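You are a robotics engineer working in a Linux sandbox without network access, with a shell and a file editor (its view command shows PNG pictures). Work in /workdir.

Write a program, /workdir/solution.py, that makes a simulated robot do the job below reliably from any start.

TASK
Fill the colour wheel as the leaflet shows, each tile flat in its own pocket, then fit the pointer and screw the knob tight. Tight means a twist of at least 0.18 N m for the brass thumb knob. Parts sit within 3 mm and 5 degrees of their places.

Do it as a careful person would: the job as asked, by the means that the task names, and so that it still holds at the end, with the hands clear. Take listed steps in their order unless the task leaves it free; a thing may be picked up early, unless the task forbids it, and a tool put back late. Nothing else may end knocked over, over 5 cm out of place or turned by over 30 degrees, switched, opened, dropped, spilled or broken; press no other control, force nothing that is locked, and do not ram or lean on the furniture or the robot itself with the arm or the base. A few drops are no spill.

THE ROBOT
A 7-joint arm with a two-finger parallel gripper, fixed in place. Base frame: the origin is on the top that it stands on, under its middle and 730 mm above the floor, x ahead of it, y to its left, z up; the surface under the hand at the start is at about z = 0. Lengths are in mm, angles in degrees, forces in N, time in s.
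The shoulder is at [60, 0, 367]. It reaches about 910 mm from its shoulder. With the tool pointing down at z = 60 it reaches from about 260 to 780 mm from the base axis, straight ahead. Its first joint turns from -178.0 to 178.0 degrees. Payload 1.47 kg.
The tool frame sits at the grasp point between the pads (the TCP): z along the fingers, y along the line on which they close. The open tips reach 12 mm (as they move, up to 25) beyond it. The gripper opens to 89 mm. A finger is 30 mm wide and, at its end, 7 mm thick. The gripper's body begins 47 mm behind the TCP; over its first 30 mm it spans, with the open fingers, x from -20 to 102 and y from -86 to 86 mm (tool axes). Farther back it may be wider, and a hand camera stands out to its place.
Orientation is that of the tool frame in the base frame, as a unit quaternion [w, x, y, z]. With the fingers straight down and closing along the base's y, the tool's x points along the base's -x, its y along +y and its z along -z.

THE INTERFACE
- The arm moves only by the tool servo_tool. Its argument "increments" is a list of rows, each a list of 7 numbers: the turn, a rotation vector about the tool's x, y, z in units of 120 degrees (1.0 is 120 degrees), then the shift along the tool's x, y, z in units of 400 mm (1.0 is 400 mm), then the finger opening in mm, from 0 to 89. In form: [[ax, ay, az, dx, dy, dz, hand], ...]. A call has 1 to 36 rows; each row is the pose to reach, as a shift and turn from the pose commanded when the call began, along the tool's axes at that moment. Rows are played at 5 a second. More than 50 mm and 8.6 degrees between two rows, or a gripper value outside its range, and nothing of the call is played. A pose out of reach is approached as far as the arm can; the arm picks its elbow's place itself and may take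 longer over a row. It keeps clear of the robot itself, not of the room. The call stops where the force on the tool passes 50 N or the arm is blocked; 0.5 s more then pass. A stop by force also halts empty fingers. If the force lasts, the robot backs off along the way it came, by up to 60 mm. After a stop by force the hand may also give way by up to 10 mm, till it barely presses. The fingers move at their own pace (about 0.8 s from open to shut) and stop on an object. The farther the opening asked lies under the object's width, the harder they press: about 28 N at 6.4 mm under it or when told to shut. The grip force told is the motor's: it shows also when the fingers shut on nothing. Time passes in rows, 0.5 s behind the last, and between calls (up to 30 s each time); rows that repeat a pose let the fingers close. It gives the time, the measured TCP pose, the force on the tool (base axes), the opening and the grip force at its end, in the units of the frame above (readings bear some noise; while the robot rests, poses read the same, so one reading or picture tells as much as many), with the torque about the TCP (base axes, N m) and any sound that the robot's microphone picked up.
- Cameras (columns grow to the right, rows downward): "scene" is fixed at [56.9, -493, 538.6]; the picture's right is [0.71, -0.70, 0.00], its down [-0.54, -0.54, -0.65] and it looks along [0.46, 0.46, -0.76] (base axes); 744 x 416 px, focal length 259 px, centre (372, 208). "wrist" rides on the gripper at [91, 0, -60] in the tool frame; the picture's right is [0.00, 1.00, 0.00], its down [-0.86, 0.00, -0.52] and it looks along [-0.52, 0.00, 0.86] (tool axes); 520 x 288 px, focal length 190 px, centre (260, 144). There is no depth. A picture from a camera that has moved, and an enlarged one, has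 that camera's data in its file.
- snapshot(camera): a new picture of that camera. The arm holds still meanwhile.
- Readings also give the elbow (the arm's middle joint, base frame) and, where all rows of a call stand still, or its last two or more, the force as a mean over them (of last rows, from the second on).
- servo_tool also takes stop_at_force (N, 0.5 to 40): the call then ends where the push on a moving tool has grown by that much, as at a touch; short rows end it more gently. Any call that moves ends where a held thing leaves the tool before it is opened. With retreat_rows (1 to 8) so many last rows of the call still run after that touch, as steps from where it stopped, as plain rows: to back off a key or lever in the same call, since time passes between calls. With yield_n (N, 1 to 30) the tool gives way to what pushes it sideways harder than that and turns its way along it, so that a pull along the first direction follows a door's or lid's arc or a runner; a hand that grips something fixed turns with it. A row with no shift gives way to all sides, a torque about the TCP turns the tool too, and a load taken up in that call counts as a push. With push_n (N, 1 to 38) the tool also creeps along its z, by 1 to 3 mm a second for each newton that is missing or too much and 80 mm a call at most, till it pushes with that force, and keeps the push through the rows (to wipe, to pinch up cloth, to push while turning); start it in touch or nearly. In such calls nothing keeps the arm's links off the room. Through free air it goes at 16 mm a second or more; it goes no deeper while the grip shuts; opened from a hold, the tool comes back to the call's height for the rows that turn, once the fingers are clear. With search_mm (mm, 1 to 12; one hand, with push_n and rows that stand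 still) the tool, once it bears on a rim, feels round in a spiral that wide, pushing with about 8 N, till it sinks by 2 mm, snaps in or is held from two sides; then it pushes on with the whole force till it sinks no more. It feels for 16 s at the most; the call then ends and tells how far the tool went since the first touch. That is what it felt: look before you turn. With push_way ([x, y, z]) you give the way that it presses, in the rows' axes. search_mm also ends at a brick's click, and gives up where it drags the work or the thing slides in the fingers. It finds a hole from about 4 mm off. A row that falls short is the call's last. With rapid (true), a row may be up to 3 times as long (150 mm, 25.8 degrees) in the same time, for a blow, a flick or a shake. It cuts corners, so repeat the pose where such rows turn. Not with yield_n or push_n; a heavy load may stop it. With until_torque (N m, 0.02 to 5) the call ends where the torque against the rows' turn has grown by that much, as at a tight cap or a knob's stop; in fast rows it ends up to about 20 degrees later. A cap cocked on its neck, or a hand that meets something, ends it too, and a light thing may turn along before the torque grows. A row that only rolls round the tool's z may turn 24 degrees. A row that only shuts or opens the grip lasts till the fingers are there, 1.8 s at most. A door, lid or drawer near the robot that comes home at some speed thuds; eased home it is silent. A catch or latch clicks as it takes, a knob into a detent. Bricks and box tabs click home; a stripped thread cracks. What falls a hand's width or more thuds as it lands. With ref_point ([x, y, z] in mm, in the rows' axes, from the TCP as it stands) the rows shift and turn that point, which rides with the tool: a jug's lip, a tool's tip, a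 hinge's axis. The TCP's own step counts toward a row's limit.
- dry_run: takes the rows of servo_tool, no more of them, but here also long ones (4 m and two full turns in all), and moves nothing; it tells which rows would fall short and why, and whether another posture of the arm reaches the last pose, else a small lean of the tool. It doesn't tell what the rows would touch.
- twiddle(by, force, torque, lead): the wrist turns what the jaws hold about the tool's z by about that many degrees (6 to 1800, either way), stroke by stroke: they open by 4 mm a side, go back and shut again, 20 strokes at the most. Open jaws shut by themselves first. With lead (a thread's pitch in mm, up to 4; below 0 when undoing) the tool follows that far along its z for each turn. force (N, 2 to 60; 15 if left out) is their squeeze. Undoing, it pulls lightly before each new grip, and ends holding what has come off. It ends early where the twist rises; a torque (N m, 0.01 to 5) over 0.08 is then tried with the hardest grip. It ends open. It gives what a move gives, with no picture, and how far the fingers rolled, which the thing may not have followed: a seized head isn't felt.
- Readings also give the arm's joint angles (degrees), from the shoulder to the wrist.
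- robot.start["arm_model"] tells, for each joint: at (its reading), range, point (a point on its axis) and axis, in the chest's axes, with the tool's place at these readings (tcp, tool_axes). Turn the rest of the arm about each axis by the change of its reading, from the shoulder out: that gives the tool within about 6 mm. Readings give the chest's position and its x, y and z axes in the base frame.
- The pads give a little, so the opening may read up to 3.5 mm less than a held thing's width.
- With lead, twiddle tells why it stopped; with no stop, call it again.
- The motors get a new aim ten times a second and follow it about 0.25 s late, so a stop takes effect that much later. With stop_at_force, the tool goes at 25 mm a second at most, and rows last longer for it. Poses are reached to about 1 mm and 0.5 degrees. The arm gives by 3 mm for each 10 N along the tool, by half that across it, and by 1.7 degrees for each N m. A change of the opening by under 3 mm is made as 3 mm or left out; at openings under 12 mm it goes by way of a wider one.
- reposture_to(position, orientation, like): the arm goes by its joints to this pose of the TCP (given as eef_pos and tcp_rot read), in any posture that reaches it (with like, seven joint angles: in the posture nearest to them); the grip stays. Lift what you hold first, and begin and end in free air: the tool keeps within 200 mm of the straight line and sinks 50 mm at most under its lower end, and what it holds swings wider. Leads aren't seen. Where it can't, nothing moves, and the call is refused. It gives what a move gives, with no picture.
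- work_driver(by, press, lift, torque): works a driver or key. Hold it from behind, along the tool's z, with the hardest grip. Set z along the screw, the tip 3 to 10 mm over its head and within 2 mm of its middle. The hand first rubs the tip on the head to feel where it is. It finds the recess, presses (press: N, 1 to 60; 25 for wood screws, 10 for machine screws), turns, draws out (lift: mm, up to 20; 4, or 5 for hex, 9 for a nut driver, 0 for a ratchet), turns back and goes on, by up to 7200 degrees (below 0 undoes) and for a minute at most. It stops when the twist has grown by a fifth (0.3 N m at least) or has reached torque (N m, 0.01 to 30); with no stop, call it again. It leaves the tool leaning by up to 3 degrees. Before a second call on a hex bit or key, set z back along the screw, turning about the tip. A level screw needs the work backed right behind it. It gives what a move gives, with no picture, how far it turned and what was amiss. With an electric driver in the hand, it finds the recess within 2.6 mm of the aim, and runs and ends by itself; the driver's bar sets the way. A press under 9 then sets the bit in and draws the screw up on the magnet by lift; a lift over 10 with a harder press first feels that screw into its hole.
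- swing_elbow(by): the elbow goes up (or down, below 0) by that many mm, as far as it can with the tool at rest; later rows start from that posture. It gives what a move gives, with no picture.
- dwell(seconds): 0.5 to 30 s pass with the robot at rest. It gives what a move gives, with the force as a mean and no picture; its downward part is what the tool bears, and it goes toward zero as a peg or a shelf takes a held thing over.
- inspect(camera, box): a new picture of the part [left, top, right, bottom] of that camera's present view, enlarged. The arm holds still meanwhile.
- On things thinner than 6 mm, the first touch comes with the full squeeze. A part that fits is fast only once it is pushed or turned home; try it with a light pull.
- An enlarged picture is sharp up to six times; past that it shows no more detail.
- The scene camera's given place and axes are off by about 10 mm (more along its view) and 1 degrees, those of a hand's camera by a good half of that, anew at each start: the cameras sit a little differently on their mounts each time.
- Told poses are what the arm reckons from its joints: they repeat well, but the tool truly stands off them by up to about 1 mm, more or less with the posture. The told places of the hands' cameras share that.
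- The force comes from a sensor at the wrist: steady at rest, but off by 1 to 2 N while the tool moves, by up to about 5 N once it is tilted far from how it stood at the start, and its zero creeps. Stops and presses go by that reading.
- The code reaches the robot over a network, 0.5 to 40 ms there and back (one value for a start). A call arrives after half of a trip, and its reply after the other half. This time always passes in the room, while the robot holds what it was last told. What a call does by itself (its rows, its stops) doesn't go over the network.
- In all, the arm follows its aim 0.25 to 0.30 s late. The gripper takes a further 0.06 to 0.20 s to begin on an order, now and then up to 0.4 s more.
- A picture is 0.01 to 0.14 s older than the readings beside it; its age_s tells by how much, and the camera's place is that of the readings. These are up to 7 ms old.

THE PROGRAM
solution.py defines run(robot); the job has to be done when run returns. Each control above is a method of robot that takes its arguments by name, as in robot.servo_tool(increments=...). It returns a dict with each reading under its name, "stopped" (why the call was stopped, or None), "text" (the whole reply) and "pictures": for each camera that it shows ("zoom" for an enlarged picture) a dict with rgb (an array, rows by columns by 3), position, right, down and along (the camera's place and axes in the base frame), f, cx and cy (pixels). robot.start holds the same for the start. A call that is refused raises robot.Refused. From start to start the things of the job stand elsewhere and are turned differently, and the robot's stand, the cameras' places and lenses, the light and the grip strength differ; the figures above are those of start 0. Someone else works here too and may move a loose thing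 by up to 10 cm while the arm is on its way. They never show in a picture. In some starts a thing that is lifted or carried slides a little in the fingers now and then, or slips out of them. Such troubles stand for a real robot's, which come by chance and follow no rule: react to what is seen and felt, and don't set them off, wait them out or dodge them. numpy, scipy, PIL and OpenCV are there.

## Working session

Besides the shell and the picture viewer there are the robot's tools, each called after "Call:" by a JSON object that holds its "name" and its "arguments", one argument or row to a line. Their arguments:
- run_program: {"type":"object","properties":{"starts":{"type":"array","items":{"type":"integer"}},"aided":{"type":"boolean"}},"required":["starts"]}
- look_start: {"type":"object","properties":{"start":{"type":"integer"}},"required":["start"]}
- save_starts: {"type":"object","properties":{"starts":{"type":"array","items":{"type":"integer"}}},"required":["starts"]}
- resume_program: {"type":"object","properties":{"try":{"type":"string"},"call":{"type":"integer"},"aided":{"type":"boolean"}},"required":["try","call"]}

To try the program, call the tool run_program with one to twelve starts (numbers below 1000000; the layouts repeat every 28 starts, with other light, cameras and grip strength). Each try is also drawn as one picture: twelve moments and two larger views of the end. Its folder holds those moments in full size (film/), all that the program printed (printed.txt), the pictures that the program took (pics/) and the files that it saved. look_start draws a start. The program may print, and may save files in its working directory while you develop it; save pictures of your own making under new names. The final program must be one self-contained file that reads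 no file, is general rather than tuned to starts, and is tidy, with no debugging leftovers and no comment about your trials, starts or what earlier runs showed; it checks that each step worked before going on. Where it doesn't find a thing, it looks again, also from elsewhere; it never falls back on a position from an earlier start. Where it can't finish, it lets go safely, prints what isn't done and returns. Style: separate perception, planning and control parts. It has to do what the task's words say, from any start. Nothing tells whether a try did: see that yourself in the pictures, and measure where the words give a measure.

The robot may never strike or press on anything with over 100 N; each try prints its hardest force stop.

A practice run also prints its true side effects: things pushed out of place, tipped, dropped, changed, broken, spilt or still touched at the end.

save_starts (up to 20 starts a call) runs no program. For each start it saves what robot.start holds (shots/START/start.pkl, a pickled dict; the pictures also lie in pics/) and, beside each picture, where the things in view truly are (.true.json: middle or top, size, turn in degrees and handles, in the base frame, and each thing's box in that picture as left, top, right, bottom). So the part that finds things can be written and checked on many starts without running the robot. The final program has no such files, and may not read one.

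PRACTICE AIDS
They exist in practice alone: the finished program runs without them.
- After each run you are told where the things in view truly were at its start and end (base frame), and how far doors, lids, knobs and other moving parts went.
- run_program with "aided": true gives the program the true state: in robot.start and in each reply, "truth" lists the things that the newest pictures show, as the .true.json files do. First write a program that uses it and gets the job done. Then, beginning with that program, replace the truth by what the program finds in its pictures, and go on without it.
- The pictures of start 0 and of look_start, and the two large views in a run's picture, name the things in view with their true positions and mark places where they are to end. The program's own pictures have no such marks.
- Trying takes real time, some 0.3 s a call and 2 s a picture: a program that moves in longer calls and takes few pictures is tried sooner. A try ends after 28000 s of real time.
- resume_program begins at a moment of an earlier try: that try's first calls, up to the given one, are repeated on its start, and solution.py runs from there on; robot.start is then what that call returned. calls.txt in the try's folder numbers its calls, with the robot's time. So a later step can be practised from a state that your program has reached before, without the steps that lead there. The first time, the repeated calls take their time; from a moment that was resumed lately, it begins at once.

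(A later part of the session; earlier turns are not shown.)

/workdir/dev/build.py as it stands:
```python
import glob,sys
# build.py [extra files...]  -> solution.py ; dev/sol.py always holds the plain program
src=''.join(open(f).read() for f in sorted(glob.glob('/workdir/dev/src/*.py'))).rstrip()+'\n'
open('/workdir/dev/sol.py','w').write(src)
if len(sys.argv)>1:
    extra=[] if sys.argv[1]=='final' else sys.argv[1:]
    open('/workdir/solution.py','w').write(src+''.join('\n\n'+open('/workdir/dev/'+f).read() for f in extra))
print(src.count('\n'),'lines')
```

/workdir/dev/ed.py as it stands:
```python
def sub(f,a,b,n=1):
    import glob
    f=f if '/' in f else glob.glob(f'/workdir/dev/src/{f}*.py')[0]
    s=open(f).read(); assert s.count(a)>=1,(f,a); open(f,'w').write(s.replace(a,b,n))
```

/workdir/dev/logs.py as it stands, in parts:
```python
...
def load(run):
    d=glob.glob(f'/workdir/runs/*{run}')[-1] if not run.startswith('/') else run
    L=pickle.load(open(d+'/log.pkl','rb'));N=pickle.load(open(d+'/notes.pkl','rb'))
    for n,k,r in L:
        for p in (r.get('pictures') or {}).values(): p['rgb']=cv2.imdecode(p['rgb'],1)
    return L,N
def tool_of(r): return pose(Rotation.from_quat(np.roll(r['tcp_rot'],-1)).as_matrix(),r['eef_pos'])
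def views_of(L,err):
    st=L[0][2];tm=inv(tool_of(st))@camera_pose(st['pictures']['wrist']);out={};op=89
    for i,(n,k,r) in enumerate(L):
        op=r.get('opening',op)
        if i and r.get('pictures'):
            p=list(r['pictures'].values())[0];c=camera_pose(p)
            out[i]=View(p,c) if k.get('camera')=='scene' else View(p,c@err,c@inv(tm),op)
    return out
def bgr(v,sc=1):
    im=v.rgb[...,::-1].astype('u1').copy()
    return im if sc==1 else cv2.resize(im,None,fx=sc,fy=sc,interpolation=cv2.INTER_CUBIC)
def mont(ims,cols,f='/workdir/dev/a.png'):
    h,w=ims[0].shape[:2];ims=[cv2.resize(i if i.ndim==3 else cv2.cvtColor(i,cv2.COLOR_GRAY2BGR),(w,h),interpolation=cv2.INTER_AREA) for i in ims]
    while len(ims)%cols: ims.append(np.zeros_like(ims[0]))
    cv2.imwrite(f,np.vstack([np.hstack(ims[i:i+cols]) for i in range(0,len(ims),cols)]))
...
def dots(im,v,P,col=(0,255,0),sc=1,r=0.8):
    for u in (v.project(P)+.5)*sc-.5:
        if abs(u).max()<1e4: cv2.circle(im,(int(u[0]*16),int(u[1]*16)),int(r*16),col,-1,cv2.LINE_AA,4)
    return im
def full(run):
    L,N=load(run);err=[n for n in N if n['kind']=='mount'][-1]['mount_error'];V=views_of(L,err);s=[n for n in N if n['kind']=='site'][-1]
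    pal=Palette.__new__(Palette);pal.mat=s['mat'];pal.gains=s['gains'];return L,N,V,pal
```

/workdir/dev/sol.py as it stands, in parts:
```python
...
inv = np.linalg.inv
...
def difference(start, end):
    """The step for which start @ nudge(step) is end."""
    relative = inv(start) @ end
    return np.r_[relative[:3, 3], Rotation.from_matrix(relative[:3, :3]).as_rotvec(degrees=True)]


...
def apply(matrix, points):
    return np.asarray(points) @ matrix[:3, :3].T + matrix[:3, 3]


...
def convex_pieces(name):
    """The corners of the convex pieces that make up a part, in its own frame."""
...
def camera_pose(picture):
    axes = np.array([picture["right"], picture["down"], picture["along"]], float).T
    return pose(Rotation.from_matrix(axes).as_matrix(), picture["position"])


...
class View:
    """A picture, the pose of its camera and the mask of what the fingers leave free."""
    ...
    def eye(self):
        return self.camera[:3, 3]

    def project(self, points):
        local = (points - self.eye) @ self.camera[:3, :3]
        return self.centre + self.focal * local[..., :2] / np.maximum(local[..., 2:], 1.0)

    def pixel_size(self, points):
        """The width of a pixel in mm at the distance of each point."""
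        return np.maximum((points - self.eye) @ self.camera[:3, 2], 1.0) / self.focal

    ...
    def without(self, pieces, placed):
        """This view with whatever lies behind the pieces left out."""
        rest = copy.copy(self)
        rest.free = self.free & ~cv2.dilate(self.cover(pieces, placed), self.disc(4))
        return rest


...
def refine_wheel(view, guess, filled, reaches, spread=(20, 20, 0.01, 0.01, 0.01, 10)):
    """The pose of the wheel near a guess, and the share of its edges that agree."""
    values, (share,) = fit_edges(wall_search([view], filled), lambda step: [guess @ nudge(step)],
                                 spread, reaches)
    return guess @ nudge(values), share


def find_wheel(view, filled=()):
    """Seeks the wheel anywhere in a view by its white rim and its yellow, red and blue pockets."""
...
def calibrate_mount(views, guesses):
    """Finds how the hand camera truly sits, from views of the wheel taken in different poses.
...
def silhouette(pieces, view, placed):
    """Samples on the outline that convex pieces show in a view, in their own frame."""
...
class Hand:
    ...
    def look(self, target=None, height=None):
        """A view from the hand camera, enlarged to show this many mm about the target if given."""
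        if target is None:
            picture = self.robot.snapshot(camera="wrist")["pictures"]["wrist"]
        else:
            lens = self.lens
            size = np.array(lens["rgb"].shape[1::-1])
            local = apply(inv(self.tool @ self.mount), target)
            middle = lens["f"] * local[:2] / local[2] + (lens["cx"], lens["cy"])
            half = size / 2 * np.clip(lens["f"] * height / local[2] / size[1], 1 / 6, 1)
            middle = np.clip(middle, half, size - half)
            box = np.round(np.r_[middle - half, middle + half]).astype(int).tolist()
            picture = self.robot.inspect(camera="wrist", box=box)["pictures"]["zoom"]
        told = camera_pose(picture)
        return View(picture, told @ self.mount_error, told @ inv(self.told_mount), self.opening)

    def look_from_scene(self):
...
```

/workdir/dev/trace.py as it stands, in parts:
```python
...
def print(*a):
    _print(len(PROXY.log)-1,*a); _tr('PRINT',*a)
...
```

```bash
cd /workdir/dev && cat > t23.py <<'E'
from logs import *
L,N,V,pal=full(sys.argv[1])
print(L[37][2].keys(), {k:v for k,v in L[37][2]['pictures']['zoom'].items() if k!='rgb'}); print(L[37][2]['text'])
for i in range(int(sys.argv[2]),int(sys.argv[3])):
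    n,k,r=L[i]
    if 'eef_pos' in r: T=tool_of(r);print(i,n,r['time_s'],r['eef_pos'],r['tcp_rot'],r['joint angles'])
    if i in V: print(i,'   view',V[i].tool[:3,3],difference(T,V[i].tool))
E
python t23.py 016_start3 30 50; python t23.py 016_start3 114 125 | tail -12
```

```text
dict_keys(['stopped', 'text', '1.33 times; it has an f, cx and cy of its own', 'pictures']) {'position': array([457.2, 345.4, 121.2]), 'right': array([ 0.87, -0.5 , -0.  ]), 'down': array([-0.35, -0.61,  0.71]), 'along': array([-0.36, -0.62, -0.7 ]), 'f': 253.8, 'cx': 252.7, 'cy': 113.3, 'age_s': 0.032}
1.33 times; it has an f, cx and cy of its own
30 servo_tool 57.3 [108.8, 307.2, 44.8] [-0.006, 1.0, -0.023, 0.016] [78.4, 18.2, -2.2, 158.7, -25.9, 2.3, 104.8]
31 servo_tool 61.3 [406.2, 257.0, 141.4] [0.067, 0.86, 0.493, -0.114] [44.3, 20.0, -5.5, 122.9, -4.5, 51.4, -17.5]
32    view [406.93 257.95 140.89] [ 1.29  0.15  0.18  0.22  0.11 -0.01]
33 servo_tool 62.3 [407.6, 259.2, 140.4] [0.067, 0.86, 0.493, -0.114] [44.3, 20.5, -5.4, 122.4, -4.5, 51.5, -17.4]
34 servo_tool 63.5 [407.6, 259.1, 82.4] [0.064, 0.86, 0.493, -0.114] [43.5, 28.2, -4.7, 122.6, -4.2, 43.5, -17.2]
35    view [407.92 260.17  81.86] [ 1.19 -0.26  0.24  0.13  0.13  0.01]
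36 servo_tool 64.6 [407.4, 259.3, 81.9] [0.062, 0.858, 0.497, -0.11] [43.3, 28.0, -4.6, 123.1, -4.2, 42.6, -17.7]
37    view [407.81 259.94  81.4 ] [0.86 0.04 0.29 0.17 0.11 0.  ]
38    view [407.82 259.94  81.4 ] [0.86 0.04 0.29 0.17 0.11 0.  ]
39 servo_tool 65.7 [407.4, 259.3, 81.8] [0.062, 0.858, 0.497, -0.11] [43.3, 28.0, -4.6, 123.1, -4.2, 42.6, -17.7]
40 dwell 66.7 [407.4, 259.3, 81.8] [0.062, 0.858, 0.497, -0.11] [43.3, 28.0, -4.6, 123.1, -4.2, 42.6, -17.7]
41 servo_tool 68.6 [407.6, 258.4, 78.5] [0.062, 0.858, 0.497, -0.11] [43.2, 28.5, -4.6, 123.1, -4.3, 42.2, -17.8]
42 servo_tool 69.8 [407.5, 258.5, 78.5] [0.063, 0.859, 0.497, -0.109] [43.3, 28.5, -4.6, 123.2, -4.4, 42.0, -17.6]
43 dwell 70.8 [407.5, 258.6, 78.5] [0.064, 0.859, 0.497, -0.108] [43.4, 28.4, -4.7, 123.3, -4.6, 41.9, -17.4]
44 dwell 71.9 [407.5, 258.7, 78.5] [0.064, 0.859, 0.497, -0.108] [43.4, 28.4, -4.7, 123.3, -4.6, 41.9, -17.3]
45    view [408.05 259.56  77.79] [ 1.16  0.05  0.44  0.15  0.08 -0.02]
46    view [408.05 259.56  77.79] [ 1.16  0.05  0.44  0.14  0.08 -0.01]
47 servo_tool 72.9 [408.7, 258.3, 81.5] [0.065, 0.859, 0.497, -0.107] [43.4, 28.0, -4.8, 123.3, -4.7, 42.3, -17.3]
48 dwell 74.0 [408.6, 258.3, 81.3] [0.065, 0.859, 0.497, -0.107] [43.4, 28.0, -4.8, 123.3, -4.7, 42.3, -17.3]
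49 servo_tool 76.0 [408.4, 258.4, 78.4] [0.065, 0.859, 0.497, -0.107] [43.5, 28.5, -4.7, 123.2, -4.7, 41.9, -17.2]
dict_keys(['stopped', 'text', '1.33 times; it has an f, cx and cy of its own', 'pictures']) {'position': array([457.2, 345.4, 121.2]), 'right': array([ 0.87, -0.5 , -0.  ]), 'down': array([-0.35, -0.61,  0.71]), 'along': array([-0.36, -0.62, -0.7 ]), 'f': 253.8, 'cx': 252.7, 'cy': 113.3, 'age_s': 0.032}
1.33 times; it has an f, cx and cy of its ownTraceback (most recent call last):
  File "/workdir/dev/t23.py", line 7, in <module>
    if i in V: print(i,'   view',V[i].tool[:3,3],difference(T,V[i].tool))
                                                            ^
NameError: name 'T' is not defined
```

```bash
cd /workdir/dev && cat > /tmp/e2.py <<'E'
from ed import sub
sub('50','''        told = camera_pose(picture)
        return View(picture, told @ self.mount_error, told @ inv(self.told_mount), self.opening)
''','''        return View(picture, self.tool @ self.mount, self.tool, self.opening)
''')
sub('/workdir/dev/logs.py','''        op=r.get('opening',op)
''','''        op=r.get('opening',op)
        if 'eef_pos' in r: T=tool_of(r)
''')
sub('/workdir/dev/logs.py','View(p,c@err,c@inv(tm),op)','View(p,T@tm@err,T,op)')
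E
PYTHONPATH=. python /tmp/e2.py; python build.py; cat > t24.py <<'E'
from logs import *
for run in sys.argv[1:]:
    L,N=load(run);D=[];prev=[]
    for i,(n,k,r) in enumerate(L):
        if 'eef_pos' in r: T=tool_of(r);last=n
        if r.get('pictures') and k.get('camera')!='scene':
            p=r['pictures'].get('wrist') or r['pictures']['zoom'];M=inv(T)@camera_pose(p)
            D.append(np.r_[M[:3,3],Rotation.from_matrix(M[:3,:3]).as_rotvec(degrees=True)]);prev.append(last)
    D=np.array(D);print(run,D[0],D.mean(0),D.std(0),abs(D-D.mean(0)).max(0))
    V=views_of(L,np.eye(4));views=[V[i] for i in sorted(V) if V[i].tool is not None][:5]
    g=[find_wheel(v) for v in views];e,w,s=calibrate_mount(views,g);print('  ',difference(np.eye(4),e),s,difference(np.eye(4),[n for n in N if n['kind']=='mount'][0]['mount_error']))
E
python t24.py 016_start3 016_start8 016_start15 016_start11
```

```text
1713 lines
016_start3 [ 85.7   -0.03 -63.1  -24.51 -24.27  87.56] [ 86.63   0.1  -62.94 -24.33 -24.36  87.54] [0.21 0.29 0.21 0.06 0.07 0.06] [0.93 0.93 0.95 0.18 0.26 0.14]
   [-2.81  1.97 -7.51 -0.02 -0.7  -0.23] [np.float64(0.953307392996109), np.float64(0.9859154929577465), np.float64(0.9580348004094166), np.float64(0.9544444444444444), np.float64(0.9231517509727627)] [-2.65  2.36 -7.61 -0.04 -0.55 -0.33]
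016_start8 [ 86.6    0.2  -62.7  -24.37 -24.37  87.58] [ 86.02  -0.01 -62.9  -24.4  -24.42  87.59] [0.38 0.51 0.21 0.06 0.05 0.05] [0.97 0.92 0.78 0.15 0.14 0.11]
   [-3.77  0.62  0.3  -0.15 -0.38 -0.34] [np.float64(0.9349173553719008), np.float64(0.9970544918998527), np.float64(0.9141361256544502), np.float64(0.9694477085781433), np.float64(0.9309338521400778)] [-3.61 -0.03  0.22 -0.16 -0.38 -0.31]
016_start15 [ 85.7    0.   -62.9  -24.35 -24.43  87.56] [ 86.6   -0.05 -62.89 -24.45 -24.4   87.57] [0.23 0.24 0.15 0.06 0.05 0.05] [1.06 0.68 0.37 0.13 0.11 0.13]
   [-1.49 -2.22  5.89  0.18  0.47 -0.18] [np.float64(0.9727626459143969), np.float64(0.9634285714285714), np.float64(0.9760166840458812), np.float64(0.9749739311783108), np.float64(0.9782823297137216)] [-0.93 -1.17  6.3   0.32  0.3  -0.06]
016_start11 [ 85.6    0.03 -62.9  -24.38 -24.41  87.54] [ 86.34   0.49 -62.85 -24.39 -24.4   87.57] [0.25 0.38 0.18 0.06 0.05 0.05] [0.82 1.26 0.48 0.13 0.14 0.13]
   [  1.08   2.9  -13.7    0.16   0.12   0.54] [np.float64(0.9455252918287937), np.float64(0.9883551673944687), np.float64(0.9552083333333333), np.float64(0.9735327963176065), np.float64(0.9202334630350194)] [  0.81   3.93 -13.42   0.26   0.24   0.29]
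```

```bash
cd /workdir/dev && cat > t25.py <<'E'
from logs import *
L,N,V,pal=full(sys.argv[1])
w0=[n for n in N if n['kind']=='mount'][0]['wheel']
P={n['call']:n for n in N if n['kind']=='pic'}
for i,(n,k,r) in enumerate(L):
    if 'eef_pos' in r: T=tool_of(r)
    if i in P and P[i]['h']==150 and P[i]['name']!='pointer':
        n=P[i];p=r['pictures']['zoom'];v=V[i]
        vv=v.without(convex_pieces(n['name']),v.tool@n['held'])
        w,ws=refine_wheel(vv,n['wheel'],n['fitted'],(3,2,1.2),(5,5,1,.2,.2,3))
        at=apply(w@n['seat'],(0,0,6))-apply(w0@n['seat'],(0,0,6))
        d=p['position']-apply(T,(85.7,0,-62.9))
        print(i,n['tag'],n['name'],'cam-rigid',d,'pocket',at,'pocket w/ told cam',at+d,round(ws,2))
E
python t25.py 016_start3 | head -30; python t25.py 016_start8 | head -30
```

```text
37 hover yellow cam-rigid [ 0.55  0.53 -0.12] pocket [ 0.11 -0.62  0.8 ] pocket w/ told cam [ 0.65 -0.09  0.69] 0.74
45 wall yellow cam-rigid [ 0.64  0.8  -0.38] pocket [-0.04 -0.7   0.9 ] pocket w/ told cam [0.61 0.09 0.52] 0.75
78 hover yellow cam-rigid [ 0.55  0.78 -0.27] pocket [ 0.08 -0.68  0.94] pocket w/ told cam [0.63 0.1  0.67] 0.73
86 wall yellow cam-rigid [ 1.01  0.99 -0.24] pocket [-0.03 -0.85  0.79] pocket w/ told cam [0.98 0.14 0.55] 0.76
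119 hover yellow cam-rigid [0.86 0.69 0.14] pocket [ 0.17 -0.75  0.63] pocket w/ told cam [ 1.03 -0.07  0.78] 0.72
127 wall yellow cam-rigid [ 0.29  0.85 -0.18] pocket [ 0.41 -0.69  0.84] pocket w/ told cam [0.7  0.16 0.66] 0.76
160 hover yellow cam-rigid [0.71 0.87 0.06] pocket [ 0.2  -0.69  0.63] pocket w/ told cam [0.9  0.19 0.68] 0.77
168 wall yellow cam-rigid [ 0.73  0.78 -0.35] pocket [ 0.   -0.71  0.9 ] pocket w/ told cam [0.74 0.07 0.54] 0.74
201 hover yellow cam-rigid [ 0.57  0.82 -0.24] pocket [ 0.22 -0.81  0.87] pocket w/ told cam [0.78 0.01 0.63] 0.77
209 wall yellow cam-rigid [ 0.75  0.61 -0.46] pocket [-0.16 -0.56  1.02] pocket w/ told cam [0.59 0.05 0.55] 0.76
242 hover yellow cam-rigid [0.67 0.7  0.11] pocket [ 0.12 -0.65  0.49] pocket w/ told cam [0.79 0.05 0.6 ] 0.78
250 wall yellow cam-rigid [0.71 0.68 0.11] pocket [ 0.05 -0.79  0.79] pocket w/ told cam [ 0.76 -0.11  0.9 ] 0.74
283 hover yellow cam-rigid [ 0.59  0.89 -0.32] pocket [ 0.21 -0.54  0.93] pocket w/ told cam [0.79 0.35 0.6 ] 0.76
291 wall yellow cam-rigid [0.96 0.74 0.05] pocket [-0.1  -0.67  0.86] pocket w/ told cam [0.87 0.06 0.91] 0.75
324 hover yellow cam-rigid [ 0.65  0.73 -0.  ] pocket [ 0.28 -0.51  0.64] pocket w/ told cam [0.93 0.22 0.63] 0.75
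332 wall yellow cam-rigid [ 0.55  0.73 -0.4 ] pocket [ 0.17 -0.68  0.83] pocket w/ told cam [0.72 0.05 0.42] 0.76
365 hover yellow cam-rigid [ 0.85  0.71 -0.3 ] pocket [ 0.08 -0.6   0.91] pocket w/ told cam [0.93 0.11 0.61] 0.75
373 wall yellow cam-rigid [0.61 0.95 0.07] pocket [ 0.27 -0.83  0.71] pocket w/ told cam [0.88 0.12 0.77] 0.8
406 hover yellow cam-rigid [ 0.39  0.93 -0.25] pocket [ 0.3  -0.54  0.84] pocket w/ told cam [0.7  0.4  0.59] 0.77
414 wall yellow cam-rigid [ 0.51  0.88 -0.09] pocket [ 0.05 -0.58  0.96] pocket w/ told cam [0.56 0.3  0.87] 0.8
447 hover yellow cam-rigid [ 0.48  0.66 -0.3 ] pocket [ 0.27 -0.55  0.9 ] pocket w/ told cam [0.75 0.11 0.61] 0.76
455 wall yellow cam-rigid [0.41 0.73 0.  ] pocket [ 0.32 -0.43  0.73] pocket w/ told cam [0.74 0.3  0.73] 0.81
488 hover yellow cam-rigid [ 0.58  0.72 -0.14] pocket [ 0.26 -0.62  0.89] pocket w/ told cam [0.85 0.1  0.75] 0.75
496 wall yellow cam-rigid [ 0.44  0.94 -0.16] pocket [ 0.27 -0.54  0.76] pocket w/ told cam [0.7  0.39 0.59] 0.8
513 in yellow cam-rigid [ 0.55  0.66 -0.39] pocket [ 0.12 -0.58  0.97] pocket w/ told cam [0.68 0.09 0.58] 0.76
521 test yellow cam-rigid [ 0.5   0.81 -0.45] pocket [ 0.15 -0.46  0.9 ] pocket w/ told cam [0.65 0.35 0.45] 0.81
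58 hover blue cam-rigid [-0.78  0.66  0.4 ] pocket [ 0.85  0.26 -0.33] pocket w/ told cam [0.06 0.91 0.07] 0.86
63 in blue cam-rigid [-0.69  0.8   0.17] pocket [ 0.64  0.22 -0.07] pocket w/ told cam [-0.05  1.02  0.1 ] 0.9
71 test blue cam-rigid [-0.53  0.86  0.28] pocket [ 0.91  0.19 -0.11] pocket w/ told cam [0.38 1.05 0.17] 0.86
95 hover red cam-rigid [-0.08  0.01 -0.24] pocket [ 1.21 -1.07 -0.11] pocket w/ told cam [ 1.13 -1.06 -0.35] 0.86
100 in red cam-rigid [-0.06 -0.16 -0.27] pocket [ 1.22 -0.67  0.01] pocket w/ told cam [ 1.16 -0.83 -0.27] 0.87
108 test red cam-rigid [-0.42  0.12 -0.3 ] pocket [ 1.52 -0.67 -0.18] pocket w/ told cam [ 1.09 -0.56 -0.47] 0.84
133 hover green cam-rigid [-0.28  0.01 -0.19] pocket [ 1.59 -0.54 -0.02] pocket w/ told cam [ 1.31 -0.53 -0.21] 0.84
138 in green cam-rigid [-0.08  0.11  0.01] pocket [ 1.52 -0.67  0.04] pocket w/ told cam [ 1.44 -0.56  0.05] 0.88
143 test green cam-rigid [-0.19  0.2  -0.12] pocket [ 1.75 -0.92 -0.38] pocket w/ told cam [ 1.55 -0.72 -0.5 ] 0.82
169 hover yellow green cam-rigid [-0.72  0.9   0.09] pocket [1.01 0.09 0.13] pocket w/ told cam [0.29 0.98 0.22] 0.85
174 in yellow green cam-rigid [-0.4   0.92 -0.08] pocket [0.63 0.01 0.1 ] pocket w/ told cam [0.23 0.93 0.02] 0.8
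182 test yellow green cam-rigid [-0.47  0.33  0.1 ] pocket [ 0.85  0.52 -0.01] pocket w/ told cam [0.38 0.85 0.09] 0.83
207 hover blue tint cam-rigid [-0.69 -0.55  0.06] pocket [ 0.51 -0.92 -0.05] pocket w/ told cam [-0.18 -1.47  0.01] 0.86
215 wall blue tint cam-rigid [-0.48 -0.24  0.26] pocket [ 0.7  -1.22  0.11] pocket w/ told cam [ 0.22 -1.46  0.36] 0.87
248 hover blue tint cam-rigid [-0.84 -0.29  0.13] pocket [ 0.69 -0.71  0.01] pocket w/ told cam [-0.15 -1.    0.14] 0.83
256 wall blue tint cam-rigid [-0.55 -0.38  0.04] pocket [ 0.26 -0.93  0.17] pocket w/ told cam [-0.28 -1.31  0.21] 0.84
289 hover blue tint cam-rigid [-0.5  -0.25 -0.08] pocket [-0.25 -0.92  0.1 ] pocket w/ told cam [-0.75 -1.17  0.01] 0.81
297 wall blue tint cam-rigid [-0.43 -0.22 -0.09] pocket [-0.14 -1.18  0.19] pocket w/ told cam [-0.57 -1.4   0.1 ] 0.88
320 in blue tint cam-rigid [-0.23 -0.48  0.04] pocket [-0.26 -0.84  0.14] pocket w/ told cam [-0.49 -1.32  0.18] 0.84
328 test blue tint cam-rigid [-0.65 -0.17  0.39] pocket [-0.27 -0.83 -0.19] pocket w/ told cam [-0.92 -1.    0.19] 0.83
370 hover red tint cam-rigid [-0.33  0.58  0.17] pocket [ 0.54 -0.09 -0.03] pocket w/ told cam [0.21 0.49 0.14] 0.93
375 in red tint cam-rigid [-0.12  0.84 -0.19] pocket [ 0.21 -0.16  0.11] pocket w/ told cam [ 0.09  0.69 -0.08] 0.92
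383 test red tint cam-rigid [-0.19  0.49 -0.12] pocket [ 0.37 -0.06  0.18] pocket w/ told cam [0.18 0.42 0.05] 0.96
```

```bash
cd /workdir && awk '$1>=524' runs/016_start3/trace.txt | cut -c1-330; ls runs/016_start3; awk '$1>=385' runs/016_start8/trace.txt | cut -c1-330
```

```text
525 t566   tap again [-0.87 -1.05] -> [-0.61 -1.37  3.74 -0.03  0.3   0.11] True
527 t568    press [ 0.4 -0.1 -0.1] [-10.  70. -10.] contact [-139.52  -18.7 ]
528 t569    press [ 0.4 -0.1 -0.1] [ 10.  60. -10.] contact [-119.52   21.3 ]
531 t572   tap again [-0.07 -1.06] -> [ 0.39 -1.04  4.94 -0.15 -0.17  0.16] True
533 t574    press [-0.9 -1.   3.5] [30. 80. 30.] contact [-22.18  10.87]
534 t576    press [-1.  -0.9  3.1] [ 0. 80. 40.] contact [-25.23   2.29]
537 t580   tap again [ 0.71 -1.25] -> [ 0.25 -1.29  5.13 -0.07 -0.13 -0.11] True
539 t582    press [-2.  -0.1  2.6] [ 10. -60.  40.] contact [24.06  5.54]
540 t583    press [-1.9  0.   2.3] [ 10. -20.  40.] contact [9.68 5.84]
543 t587   tap again [-0.03 -1.55] -> [-0.02 -1.81  4.73  0.22  0.3  -0.06] True
545 t589    press [-1.2  0.2  2.4] [20. 50. 10.] contact [-19.75   9.43]
546 t590    press [-1.5  0.3  2. ] [10. 50. 20.] contact [-24.02   6.09]
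549 t594   tap again [ 0.73 -1.79] -> [ 1.08 -1.18  5.22  0.1  -0.17 -0.01] True
551 t596    press [-0.9 -0.2  3.3] [-20. -70.   0.] contact [23.39 -4.37]
552 t597    press [-1.1 -0.3  3.3] [ -60. -100.  -10.] contact [ 32.48 -16.49]
556 t600  wheel [-0.09  0.01  0.24 -0.06  0.01 -0.01] 0.91
556 t600  seated green tint [ 4.89 -0.42 -0.72  0.09 -3.7   0.12] 0.26
556 t600 PRINT the green tint does not sit right
560 t607 measure pointer 2 [434.95 544.54  17.42] yaw 89.94 tilt 1.12 0.65
560 t607  grip pointer pitch 0.00 [ 55. 661.  41.  35.  -0.  -0.] [ 46. 358.  89.  44.  -0.  -0.]
562 t610  pre [-0.84 -0.35  0.32  0.08  0.33  0.21] 0.79
566 t619  held 1 [ 0.06 -0.16  0.1  -0.    0.52 -0.21] 0.90
566 t619  wheel [-0.32 -0.05 -0.02 -0.05 -0.04 -0.01] 0.92
569 t621  held 1 [ 0.17  0.01  0.08 -0.    0.27 -0.01] 0.93
569 t621  wheel [-0.13 -0.15  0.17 -0.04 -0.05 -0.01] 0.92
570 t622  lined [ 0.05  0.51 27.05  0.13 -0.3  -0.27] 24.10
574 t625  over seat [-0.25 -0.08 22.85  0.13 -0.3  -0.27] [-0.7  0.4  0.5]
576 t628  over seat [ 0.05 -1.08 23.35 -0.12  0.42  0.13] [-0.4  0.4  0.4]
578 t631  over seat [ 0.29  0.82 23.35  0.13 -0.14  0.14] [-0.7  0.3  0.5]
580 t634  over seat [ 0.75 -0.52 23.45 -0.44 -0.06  0.13] [0.  0.8 0.5]
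582 t638  over seat [-1.18  0.42 17.55  0.37  0.26 -0.27] [-0.5  0.6 -0.1]
585 t640  over seat [-1.17  0.03  3.15  0.37  0.26 -0.27] [-0.4  0.4  0. ]
586 t642  over seat [-0.96  0.7  -0.65  0.29  0.02 -0.03] [-0.5  0.7  0.6]
592 t646  wheel [ 0.02 -0.01  0.14 -0.02 -0.03  0.01] 0.93
592 t646  seated pointer [ 0.48  0.49  0.23  0.73 -0.32 -0.02] 0.87
594 t651  straighten [-37.7   2.8   0.1 160.5  45.3  12.8 -93.2]
601 t665 measure knob 4 [ 356.7  -193.24    1.08] yaw 3.24 tilt 16.05 0.84
601 t665  grip knob pitch 15.00 [-34. 358.  32. -14.   7.  -3.] STAGE
603 t670  pre [-0.23  0.13 -0.12  0.05 -0.04 -0.04] 0.99
620 t704  straighten [ -1.1  10.   -7.4 145.4 -39.3  36.6 -58.7]
623 t708 measure knob 4 [ 391.11 -123.74   10.8 ] yaw 0.28 tilt 0.69 0.88
623 t708  grip knob pitch 0.00 [-21. 354.  40.   1.  -0.  -0.] [ 46. 357. 107. -21.  -0.   0.]
625 t714  pre [-0.85 -0.06 -0.21  0.    0.01 -4.57] 1.00
629 t723  held 1 [-1.61  0.52 -0.03 -0.07 -0.18  1.02] 0.68
629 t723  held 4 [-5.7   1.86 -3.21  0.74  2.25 -3.4 ] 0.85
629 t723  wheel [ 0.63 -0.13  0.22 -0.02  0.06  0.01] 0.93
632 t725  held 1 [ 0.1  -0.19  0.06  0.04  0.15 -1.4 ] 0.75
632 t725  held 4 [ 1.73 -0.64  1.68  0.6   2.07 -0.72] 0.81
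632 t725  wheel [-0.01 -0.22  0.23 -0.03  0.08  0.03] 0.94
633 t726  lined [ 0.46  0.09 14.62 -0.34 -0.14  0.18] 28.10
634 t729  over seat [ 0.04 -0.48  8.62 -0.34 -0.14  0.18] [-0.4  0.4  0. ]
636 t750 25, 0.564, 0.04] | wrist_force: [-0.8, 0.6, -0.2] | mean force: [-0.86, 0.57, -0.09] | wrist_torque: [-0.09, -0.12, -0.01] | opening: 0.0 | grasp_force: 17.1 | joint angles: [27.2, 5.6, 17.0, 155.5, -11.0, 15.0, -14.1] | elbow: [123.1, 48.9, 653.9] | chest position: [-0.1, 0.1, 366.9] | chest axes: [[1.0, 0.0, 0.0], [0.
636 t750  over seat [-0.53 -2.2   5.81 -3.04  0.69 39.46] [-0.8  0.6 -0.2]
637 t750 PRINT ABORT by watchdog
637 t750 PRINT calls 638 real 779 cpu 31
calls.txt
ck_112_violet.pkl
ck_153_violet.pkl
ck_194_orange.pkl
ck_22_yellow.pkl
ck_235_orange.pkl
ck_276_red_orange.pkl
ck_317_red_orange.pkl
ck_358_yellow_tint.pkl
ck_399_yellow_tint.pkl
ck_440_green_tint.pkl
ck_481_green_tint.pkl
ck_556_pointer.pkl
ck_592_knob.pkl
ck_633_lined.pkl
ck_635_touch.pkl
ck_637_tw.pkl
ck_71_yellow.pkl
film
film.png
log.pkl
notes.pkl
pics
printed.txt
solution.py
trace.txt
387 t520   tap again [0. 0.] -> [ 0.14  0.09  5.26  0.12  0.27 -0.09] True
389 t522    press [ 1.2 -2.   1.3] [-60.  50.   0.] contact [51.15 35.61]
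390 t523    press [ 0.9 -2.2  0.9] [-50. -30.   0.] contact [-15.76  63.32]
393 t527   tap again [-0.23 -0.77] -> [ 0.15 -1.12  5.44 -0.15 -0.34 -0.19] True
395 t529    press [ 1.6 -0.8  4. ] [130.  50. -10.] contact [  4.93 -34.49]
396 t530    press [ 1.3 -0.6  3.6] [ 60. -10. -10.] contact [ -5.72 -15.15]
399 t535   tap again [-0.12  0.03] -> [-0.21  0.56  2.56  0.11  0.39  0.31] True
403 t538  wheel [ 0.34  0.24  0.41 -0.   -0.03 -0.05] 0.94
403 t538  seated red tint [ 0.34 -0.31  0.43  0.64 -0.19  0.16] 0.97
407 t543 PRINT the pointer did not show from the side
413 t553  straighten [ 11.3  27.3   4.7  99.1   9.6  46.  -71.2]
418 t558 measure pointer 2 [650.28  37.85  18.09] yaw 44.86 tilt 2.09 0.75
418 t558  grip pointer pitch 0.00 [  4. 591.  42.  41.  -0.  -0.] [-15. 306.  89.  60.  -0.  -0.]
420 t562  pre [-0.79  0.42  0.25  0.08  0.27  0.11] 0.78
424 t570  held 1 [ 1.38 -0.09  0.06 -0.    0.06 -0.05] 0.91
424 t570  wheel [-0.5  -0.01  0.23 -0.03 -0.02 -0.03] 0.95
427 t572  held 1 [ 0.54  0.01  0.07 -0.    0.03 -0.01] 0.91
427 t572  wheel [ 0.28  0.   -0.06 -0.05 -0.02  0.  ] 0.93
428 t573  lined [-0.34 -0.39 27.02 -0.23  0.01 -0.16] 24.00
432 t577  over seat [ 0.28  0.   18.43  0.34 -0.1   0.25] [-0.2  0.1  0.2]
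435 t580  over seat [ 0.15 -0.13  3.33  0.34 -0.1   0.25] [0.7 0.  0.3]
436 t581  over seat [ 0.22 -0.35 -0.37  0.34 -0.1   0.25] [-0.3  0.5  0.4]
442 t585  wheel [-0.15  0.12  0.   -0.04 -0.    0.02] 0.91
442 t585  seated pointer [ 0.34  0.33  0.22  0.6  -0.61  0.38] 0.82
444 t591  straighten [-82.3   5.9   6.2 154.2  35.3  15.1 -84.2]
451 t602 measure knob 4 [ 186.74 -376.75   10.62] yaw 0.73 tilt 1.38 0.92
451 t602  grip knob pitch 0.00 [-71. 398.  40.   2.  -0.  -0.] [-15. 306. 107. -10.  -0.   0.]
453 t609  pre [-0.29  0.44 -0.37 -0.    0.01  2.65] 1.00
457 t617  held 1 [ 0.03 -0.54 -0.11 -0.32 -0.12 -1.23] 0.72
457 t617  held 4 [-0.84  1.34 -1.74 -1.68 -0.62 -0.22] 0.90
457 t617  wheel [ 0.22 -0.34  0.28 -0.07 -0.    0.14] 0.88
460 t620  held 1 [-0.01  0.1   0.05  0.29  0.1   1.06] 0.93
460 t620  wheel [ 0.15  0.32  0.3  -0.06  0.04 -0.07] 0.84
461 t621  lined [ 0.42  0.28 15.01  0.1   0.01 -0.01] 27.60
462 t623  over seat [ 0.43 -0.71  8.31  0.1   0.01 -0.01] [-0.2  0.4 -0.1]
464 t687 77.8, 114.3] | tcp_rot: [-0.011, -0.115, 0.993, 0.008] | wrist_force: [-0.1, 0.5, -0.4] | mean force: [0.06, 0.32, -0.3] | wrist_torque: [-0.09, -0.02, 0.0] | opening: 41.2 | grasp_force: 0.0 | joint angles: [-13.3, -0.4, -1.4, 161.0, 1.0, 21.0, 151.1] | elbow: [109.1, -13.1, 660.1] | chest position: [-0.0, 0.2, 367.0] 
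464 t687  over seat [   1.4     0.21    5.35   -1.01    3.46 -140.85] [-0.1  0.5 -0.4]
466 t747 78.4, 114.1] | tcp_rot: [-0.01, -0.107, 0.994, 0.015] | wrist_force: [-0.1, 0.2, -0.4] | mean force: [-0.04, -0.01, -0.26] | wrist_torque: [-0.04, -0.02, 0.0] | opening: 41.2 | grasp_force: 0.1 | joint angles: [-9.3, -0.1, -5.6, 160.6, 3.2, 21.2, 149.7] | elbow: [110.1, -12.9, 660.0] | chest position: [-0.0, 0.2, 367.0]
466 t747  over seat [   2.16   -0.78    5.17   -0.03    3.92 -141.76] [-0.1  0.2 -0.4]
468 t783 ist_force: [0.2, 0.2, 0.0] | mean force: [0.03, 0.25, 0.08] | wrist_torque: [-0.03, 0.02, 0.0] | opening: 40.8 | grasp_force: 0.0 | joint angles: [-8.5, -0.3, -6.5, 161.0, 3.4, 20.8, 90.9] | elbow: [109.1, -12.9, 660.0] | chest position: [-0.0, 0.2, 367.0] | chest axes: [[1.0, 0.0, 0.0], [0.0, 1.0, 0.0], [0.0, 0.0, 1.0]
468 t783  over seat [  1.44   1.32   4.92   0.32   1.67 -83.05] [0.2 0.2 0. ]
469 t783 PRINT ABORT by watchdog
469 t783 PRINT calls 470 real 754 cpu 49
```

```bash
cd /workdir/dev && python - <<'E'
from logs import *
ims=[]
for run,cs in (('016_start3',(628,629,632,635,637)),('016_start8',(457,460,463,465,467,469))):
    L,N,V,pal=full(run)
    for c in cs:
        if c in V:
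            im=bgr(V[c]);cv2.putText(im,f'{run} {c}',(5,15),0,.5,(0,255,255));ims.append(im)
    for n,k,r in L:
        if n=='twiddle': print(k,{a:b for a,b in r.items() if a not in('text','chest axes','chest position','elbow','pictures')});print(r['text'].split('\n')[-3:])
mont(ims,3)
E
```

```text
{'by': 1080, 'force': 20, 'torque': 0.1, 'lead': 1.0} {'stopped': 'the grip shut on nothing', 'time_s': 749.5, 'eef_pos': [311.0, 255.8, 114.9], 'tcp_rot': [0.003, 0.825, 0.564, 0.04], 'wrist_force': [-0.8, 0.6, -0.2], 'mean force': [-0.86, 0.57, -0.09], 'wrist_torque': [-0.09, -0.12, -0.01], 'opening': 0.0, 'grasp_force': 17.1, 'joint angles': [27.2, 5.6, 17.0, 155.5, -11.0, 15.0, -14.1], 'fingers rolled': 140.0, 'strokes': 2}
['fingers rolled: 140.0', 'strokes: 2', 'stopped: the grip shut on nothing']
{'by': 1080, 'force': 20, 'torque': 0.1, 'lead': 1.0} {'stopped': None, 'time_s': 686.9, 'eef_pos': [356.6, -77.8, 114.3], 'tcp_rot': [-0.011, -0.115, 0.993, 0.008], 'wrist_force': [-0.1, 0.5, -0.4], 'mean force': [0.06, 0.32, -0.3], 'wrist_torque': [-0.09, -0.02, 0.0], 'opening': 41.2, 'grasp_force': 0.0, 'joint angles': [-13.3, -0.4, -1.4, 161.0, 1.0, 21.0, 151.1], 'fingers rolled': 1040.0, 'strokes': 7}
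['chest axes: [[1.0, 0.0, 0.0], [0.0, 1.0, 0.0], [0.0, 0.0, 1.0]]', 'fingers rolled: 1040.0', 'strokes: 7']
{'by': 1080, 'force': 20, 'torque': 0.1, 'lead': 1.0} {'stopped': None, 'time_s': 747.4, 'eef_pos': [357.8, -78.4, 114.1], 'tcp_rot': [-0.01, -0.107, 0.994, 0.015], 'wrist_force': [-0.1, 0.2, -0.4], 'mean force': [-0.04, -0.01, -0.26], 'wrist_torque': [-0.04, -0.02, 0.0], 'opening': 41.2, 'grasp_force': 0.1, 'joint angles': [-9.3, -0.1, -5.6, 160.6, 3.2, 21.2, 149.7], 'fingers rolled': 900.0, 'strokes': 6}
['chest axes: [[1.0, 0.0, 0.0], [0.0, 1.0, 0.0], [0.0, 0.0, 1.0]]', 'fingers rolled: 900.0', 'strokes: 6']
{'by': 1080, 'force': 20, 'torque': 0.1, 'lead': 1.0} {'stopped': 'the twist at the wrist rose to the torque asked for', 'time_s': 782.9, 'eef_pos': [356.8, -78.2, 113.8], 'tcp_rot': [0.0, -0.581, 0.814, 0.017], 'wrist_force': [0.2, 0.2, 0.0], 'mean force': [0.03, 0.25, 0.08], 'wrist_torque': [-0.03, 0.02, 0.0], 'opening': 40.8, 'grasp_force': 0.0, 'joint angles': [-8.5, -0.3, -6.5, 161.0, 3.4, 20.8, 90.9], 'fingers rolled': 310.0, 'strokes': 4}
['fingers rolled: 310.0', 'strokes: 4', 'stopped: the twist at the wrist rose to the torque asked for']
```

View /workdir/dev/a.png

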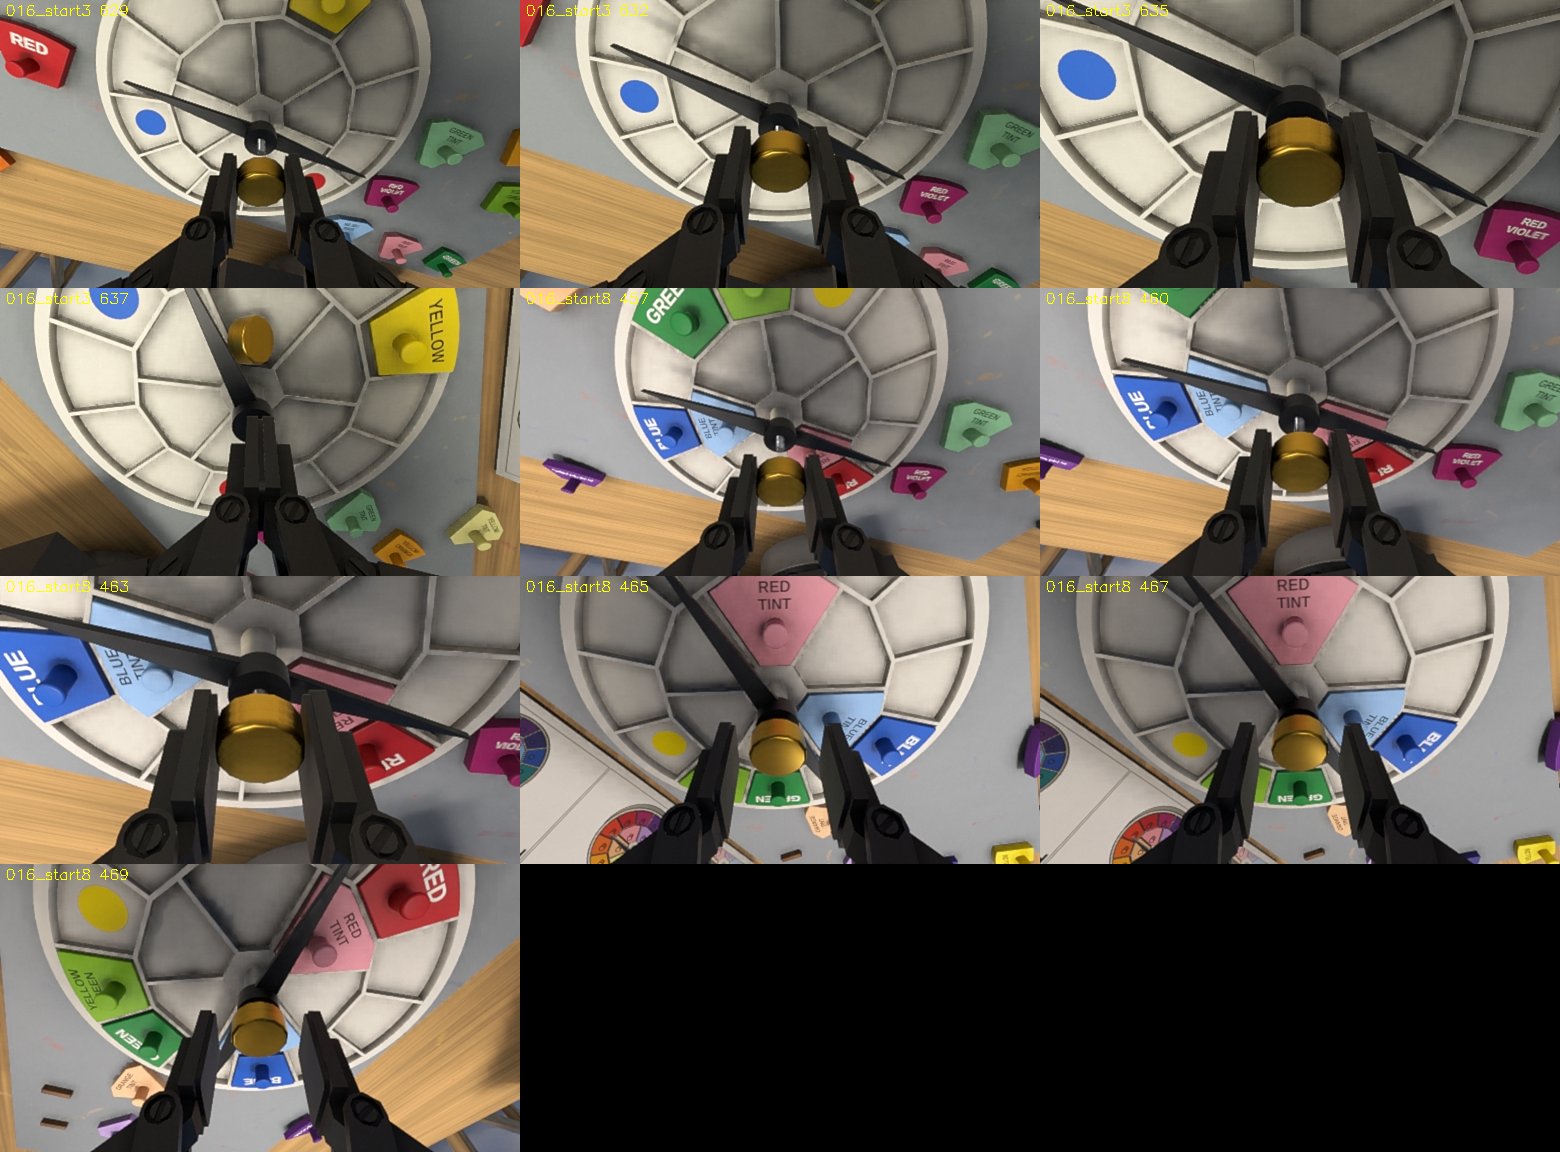

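```bash
cd /workdir/dev && ls ../runs/016_start8 ../runs/016_start8/film | tr '\n' ' '; python - <<'E'
from logs import *
ims=[]
for run,cs in (('016_start3',(625,632,635)),('016_start8',(453,460,463))):
    L,N,V,pal=full(run)
    H=[n for n in N if n['kind']=='held' and n['name']=='knob']
    pre=[n for n in N if n['kind']=='pre' and n['name']=='knob'][-1]
    for c in cs:
        v=V[c];sc=5;im=bgr(v,sc);im=(255*(im/255.)**0.7).astype('u1');pcs=convex_pieces('knob')
        ps=[(pre['pose'],(0,0,255))] if c==cs[0] else [(v.tool@H[0]['guess'],(0,0,255)),(v.tool@H[-1]['held'],(0,255,0))]
        for at,col in ps: dots(im,v,apply(at,silhouette(pcs,v,at)[0]),col,sc,r=1.6)
        u=v.project(apply(at,(0,0,10)))*sc;h=int(24/v.pixel_size(at[:3,3])*sc)
        ims.append(cv2.resize(cv2.getRectSubPix(im,(2*h,2*h),tuple(u)),(520,520)))
mont(ims,3)
E
```

```text
../runs/016_start8: calls.txt ck_116_green.pkl ck_151_yellow_green.pkl ck_190_blue_tint.pkl ck_241_blue_tint.pkl ck_282_red_tint.pkl ck_336_red_tint.pkl ck_403_pointer.pkl ck_407_pointer.pkl ck_42_blue.pkl ck_442_knob.pkl ck_461_lined.pkl ck_463_touch.pkl ck_465_tw.pkl ck_467_tw.pkl ck_469_tw.pkl ck_79_red.pkl film film.png log.pkl notes.pkl pics printed.txt solution.py trace.txt  ../runs/016_start8/film: 00_0s.png 01_19s.png 02_68s.png 03_95s.png 04_122s.png 05_158s.png 06_225s.png 07_281s.png 08_353s.png 09_436s.png 10_602s.png 11_783s.png 
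```

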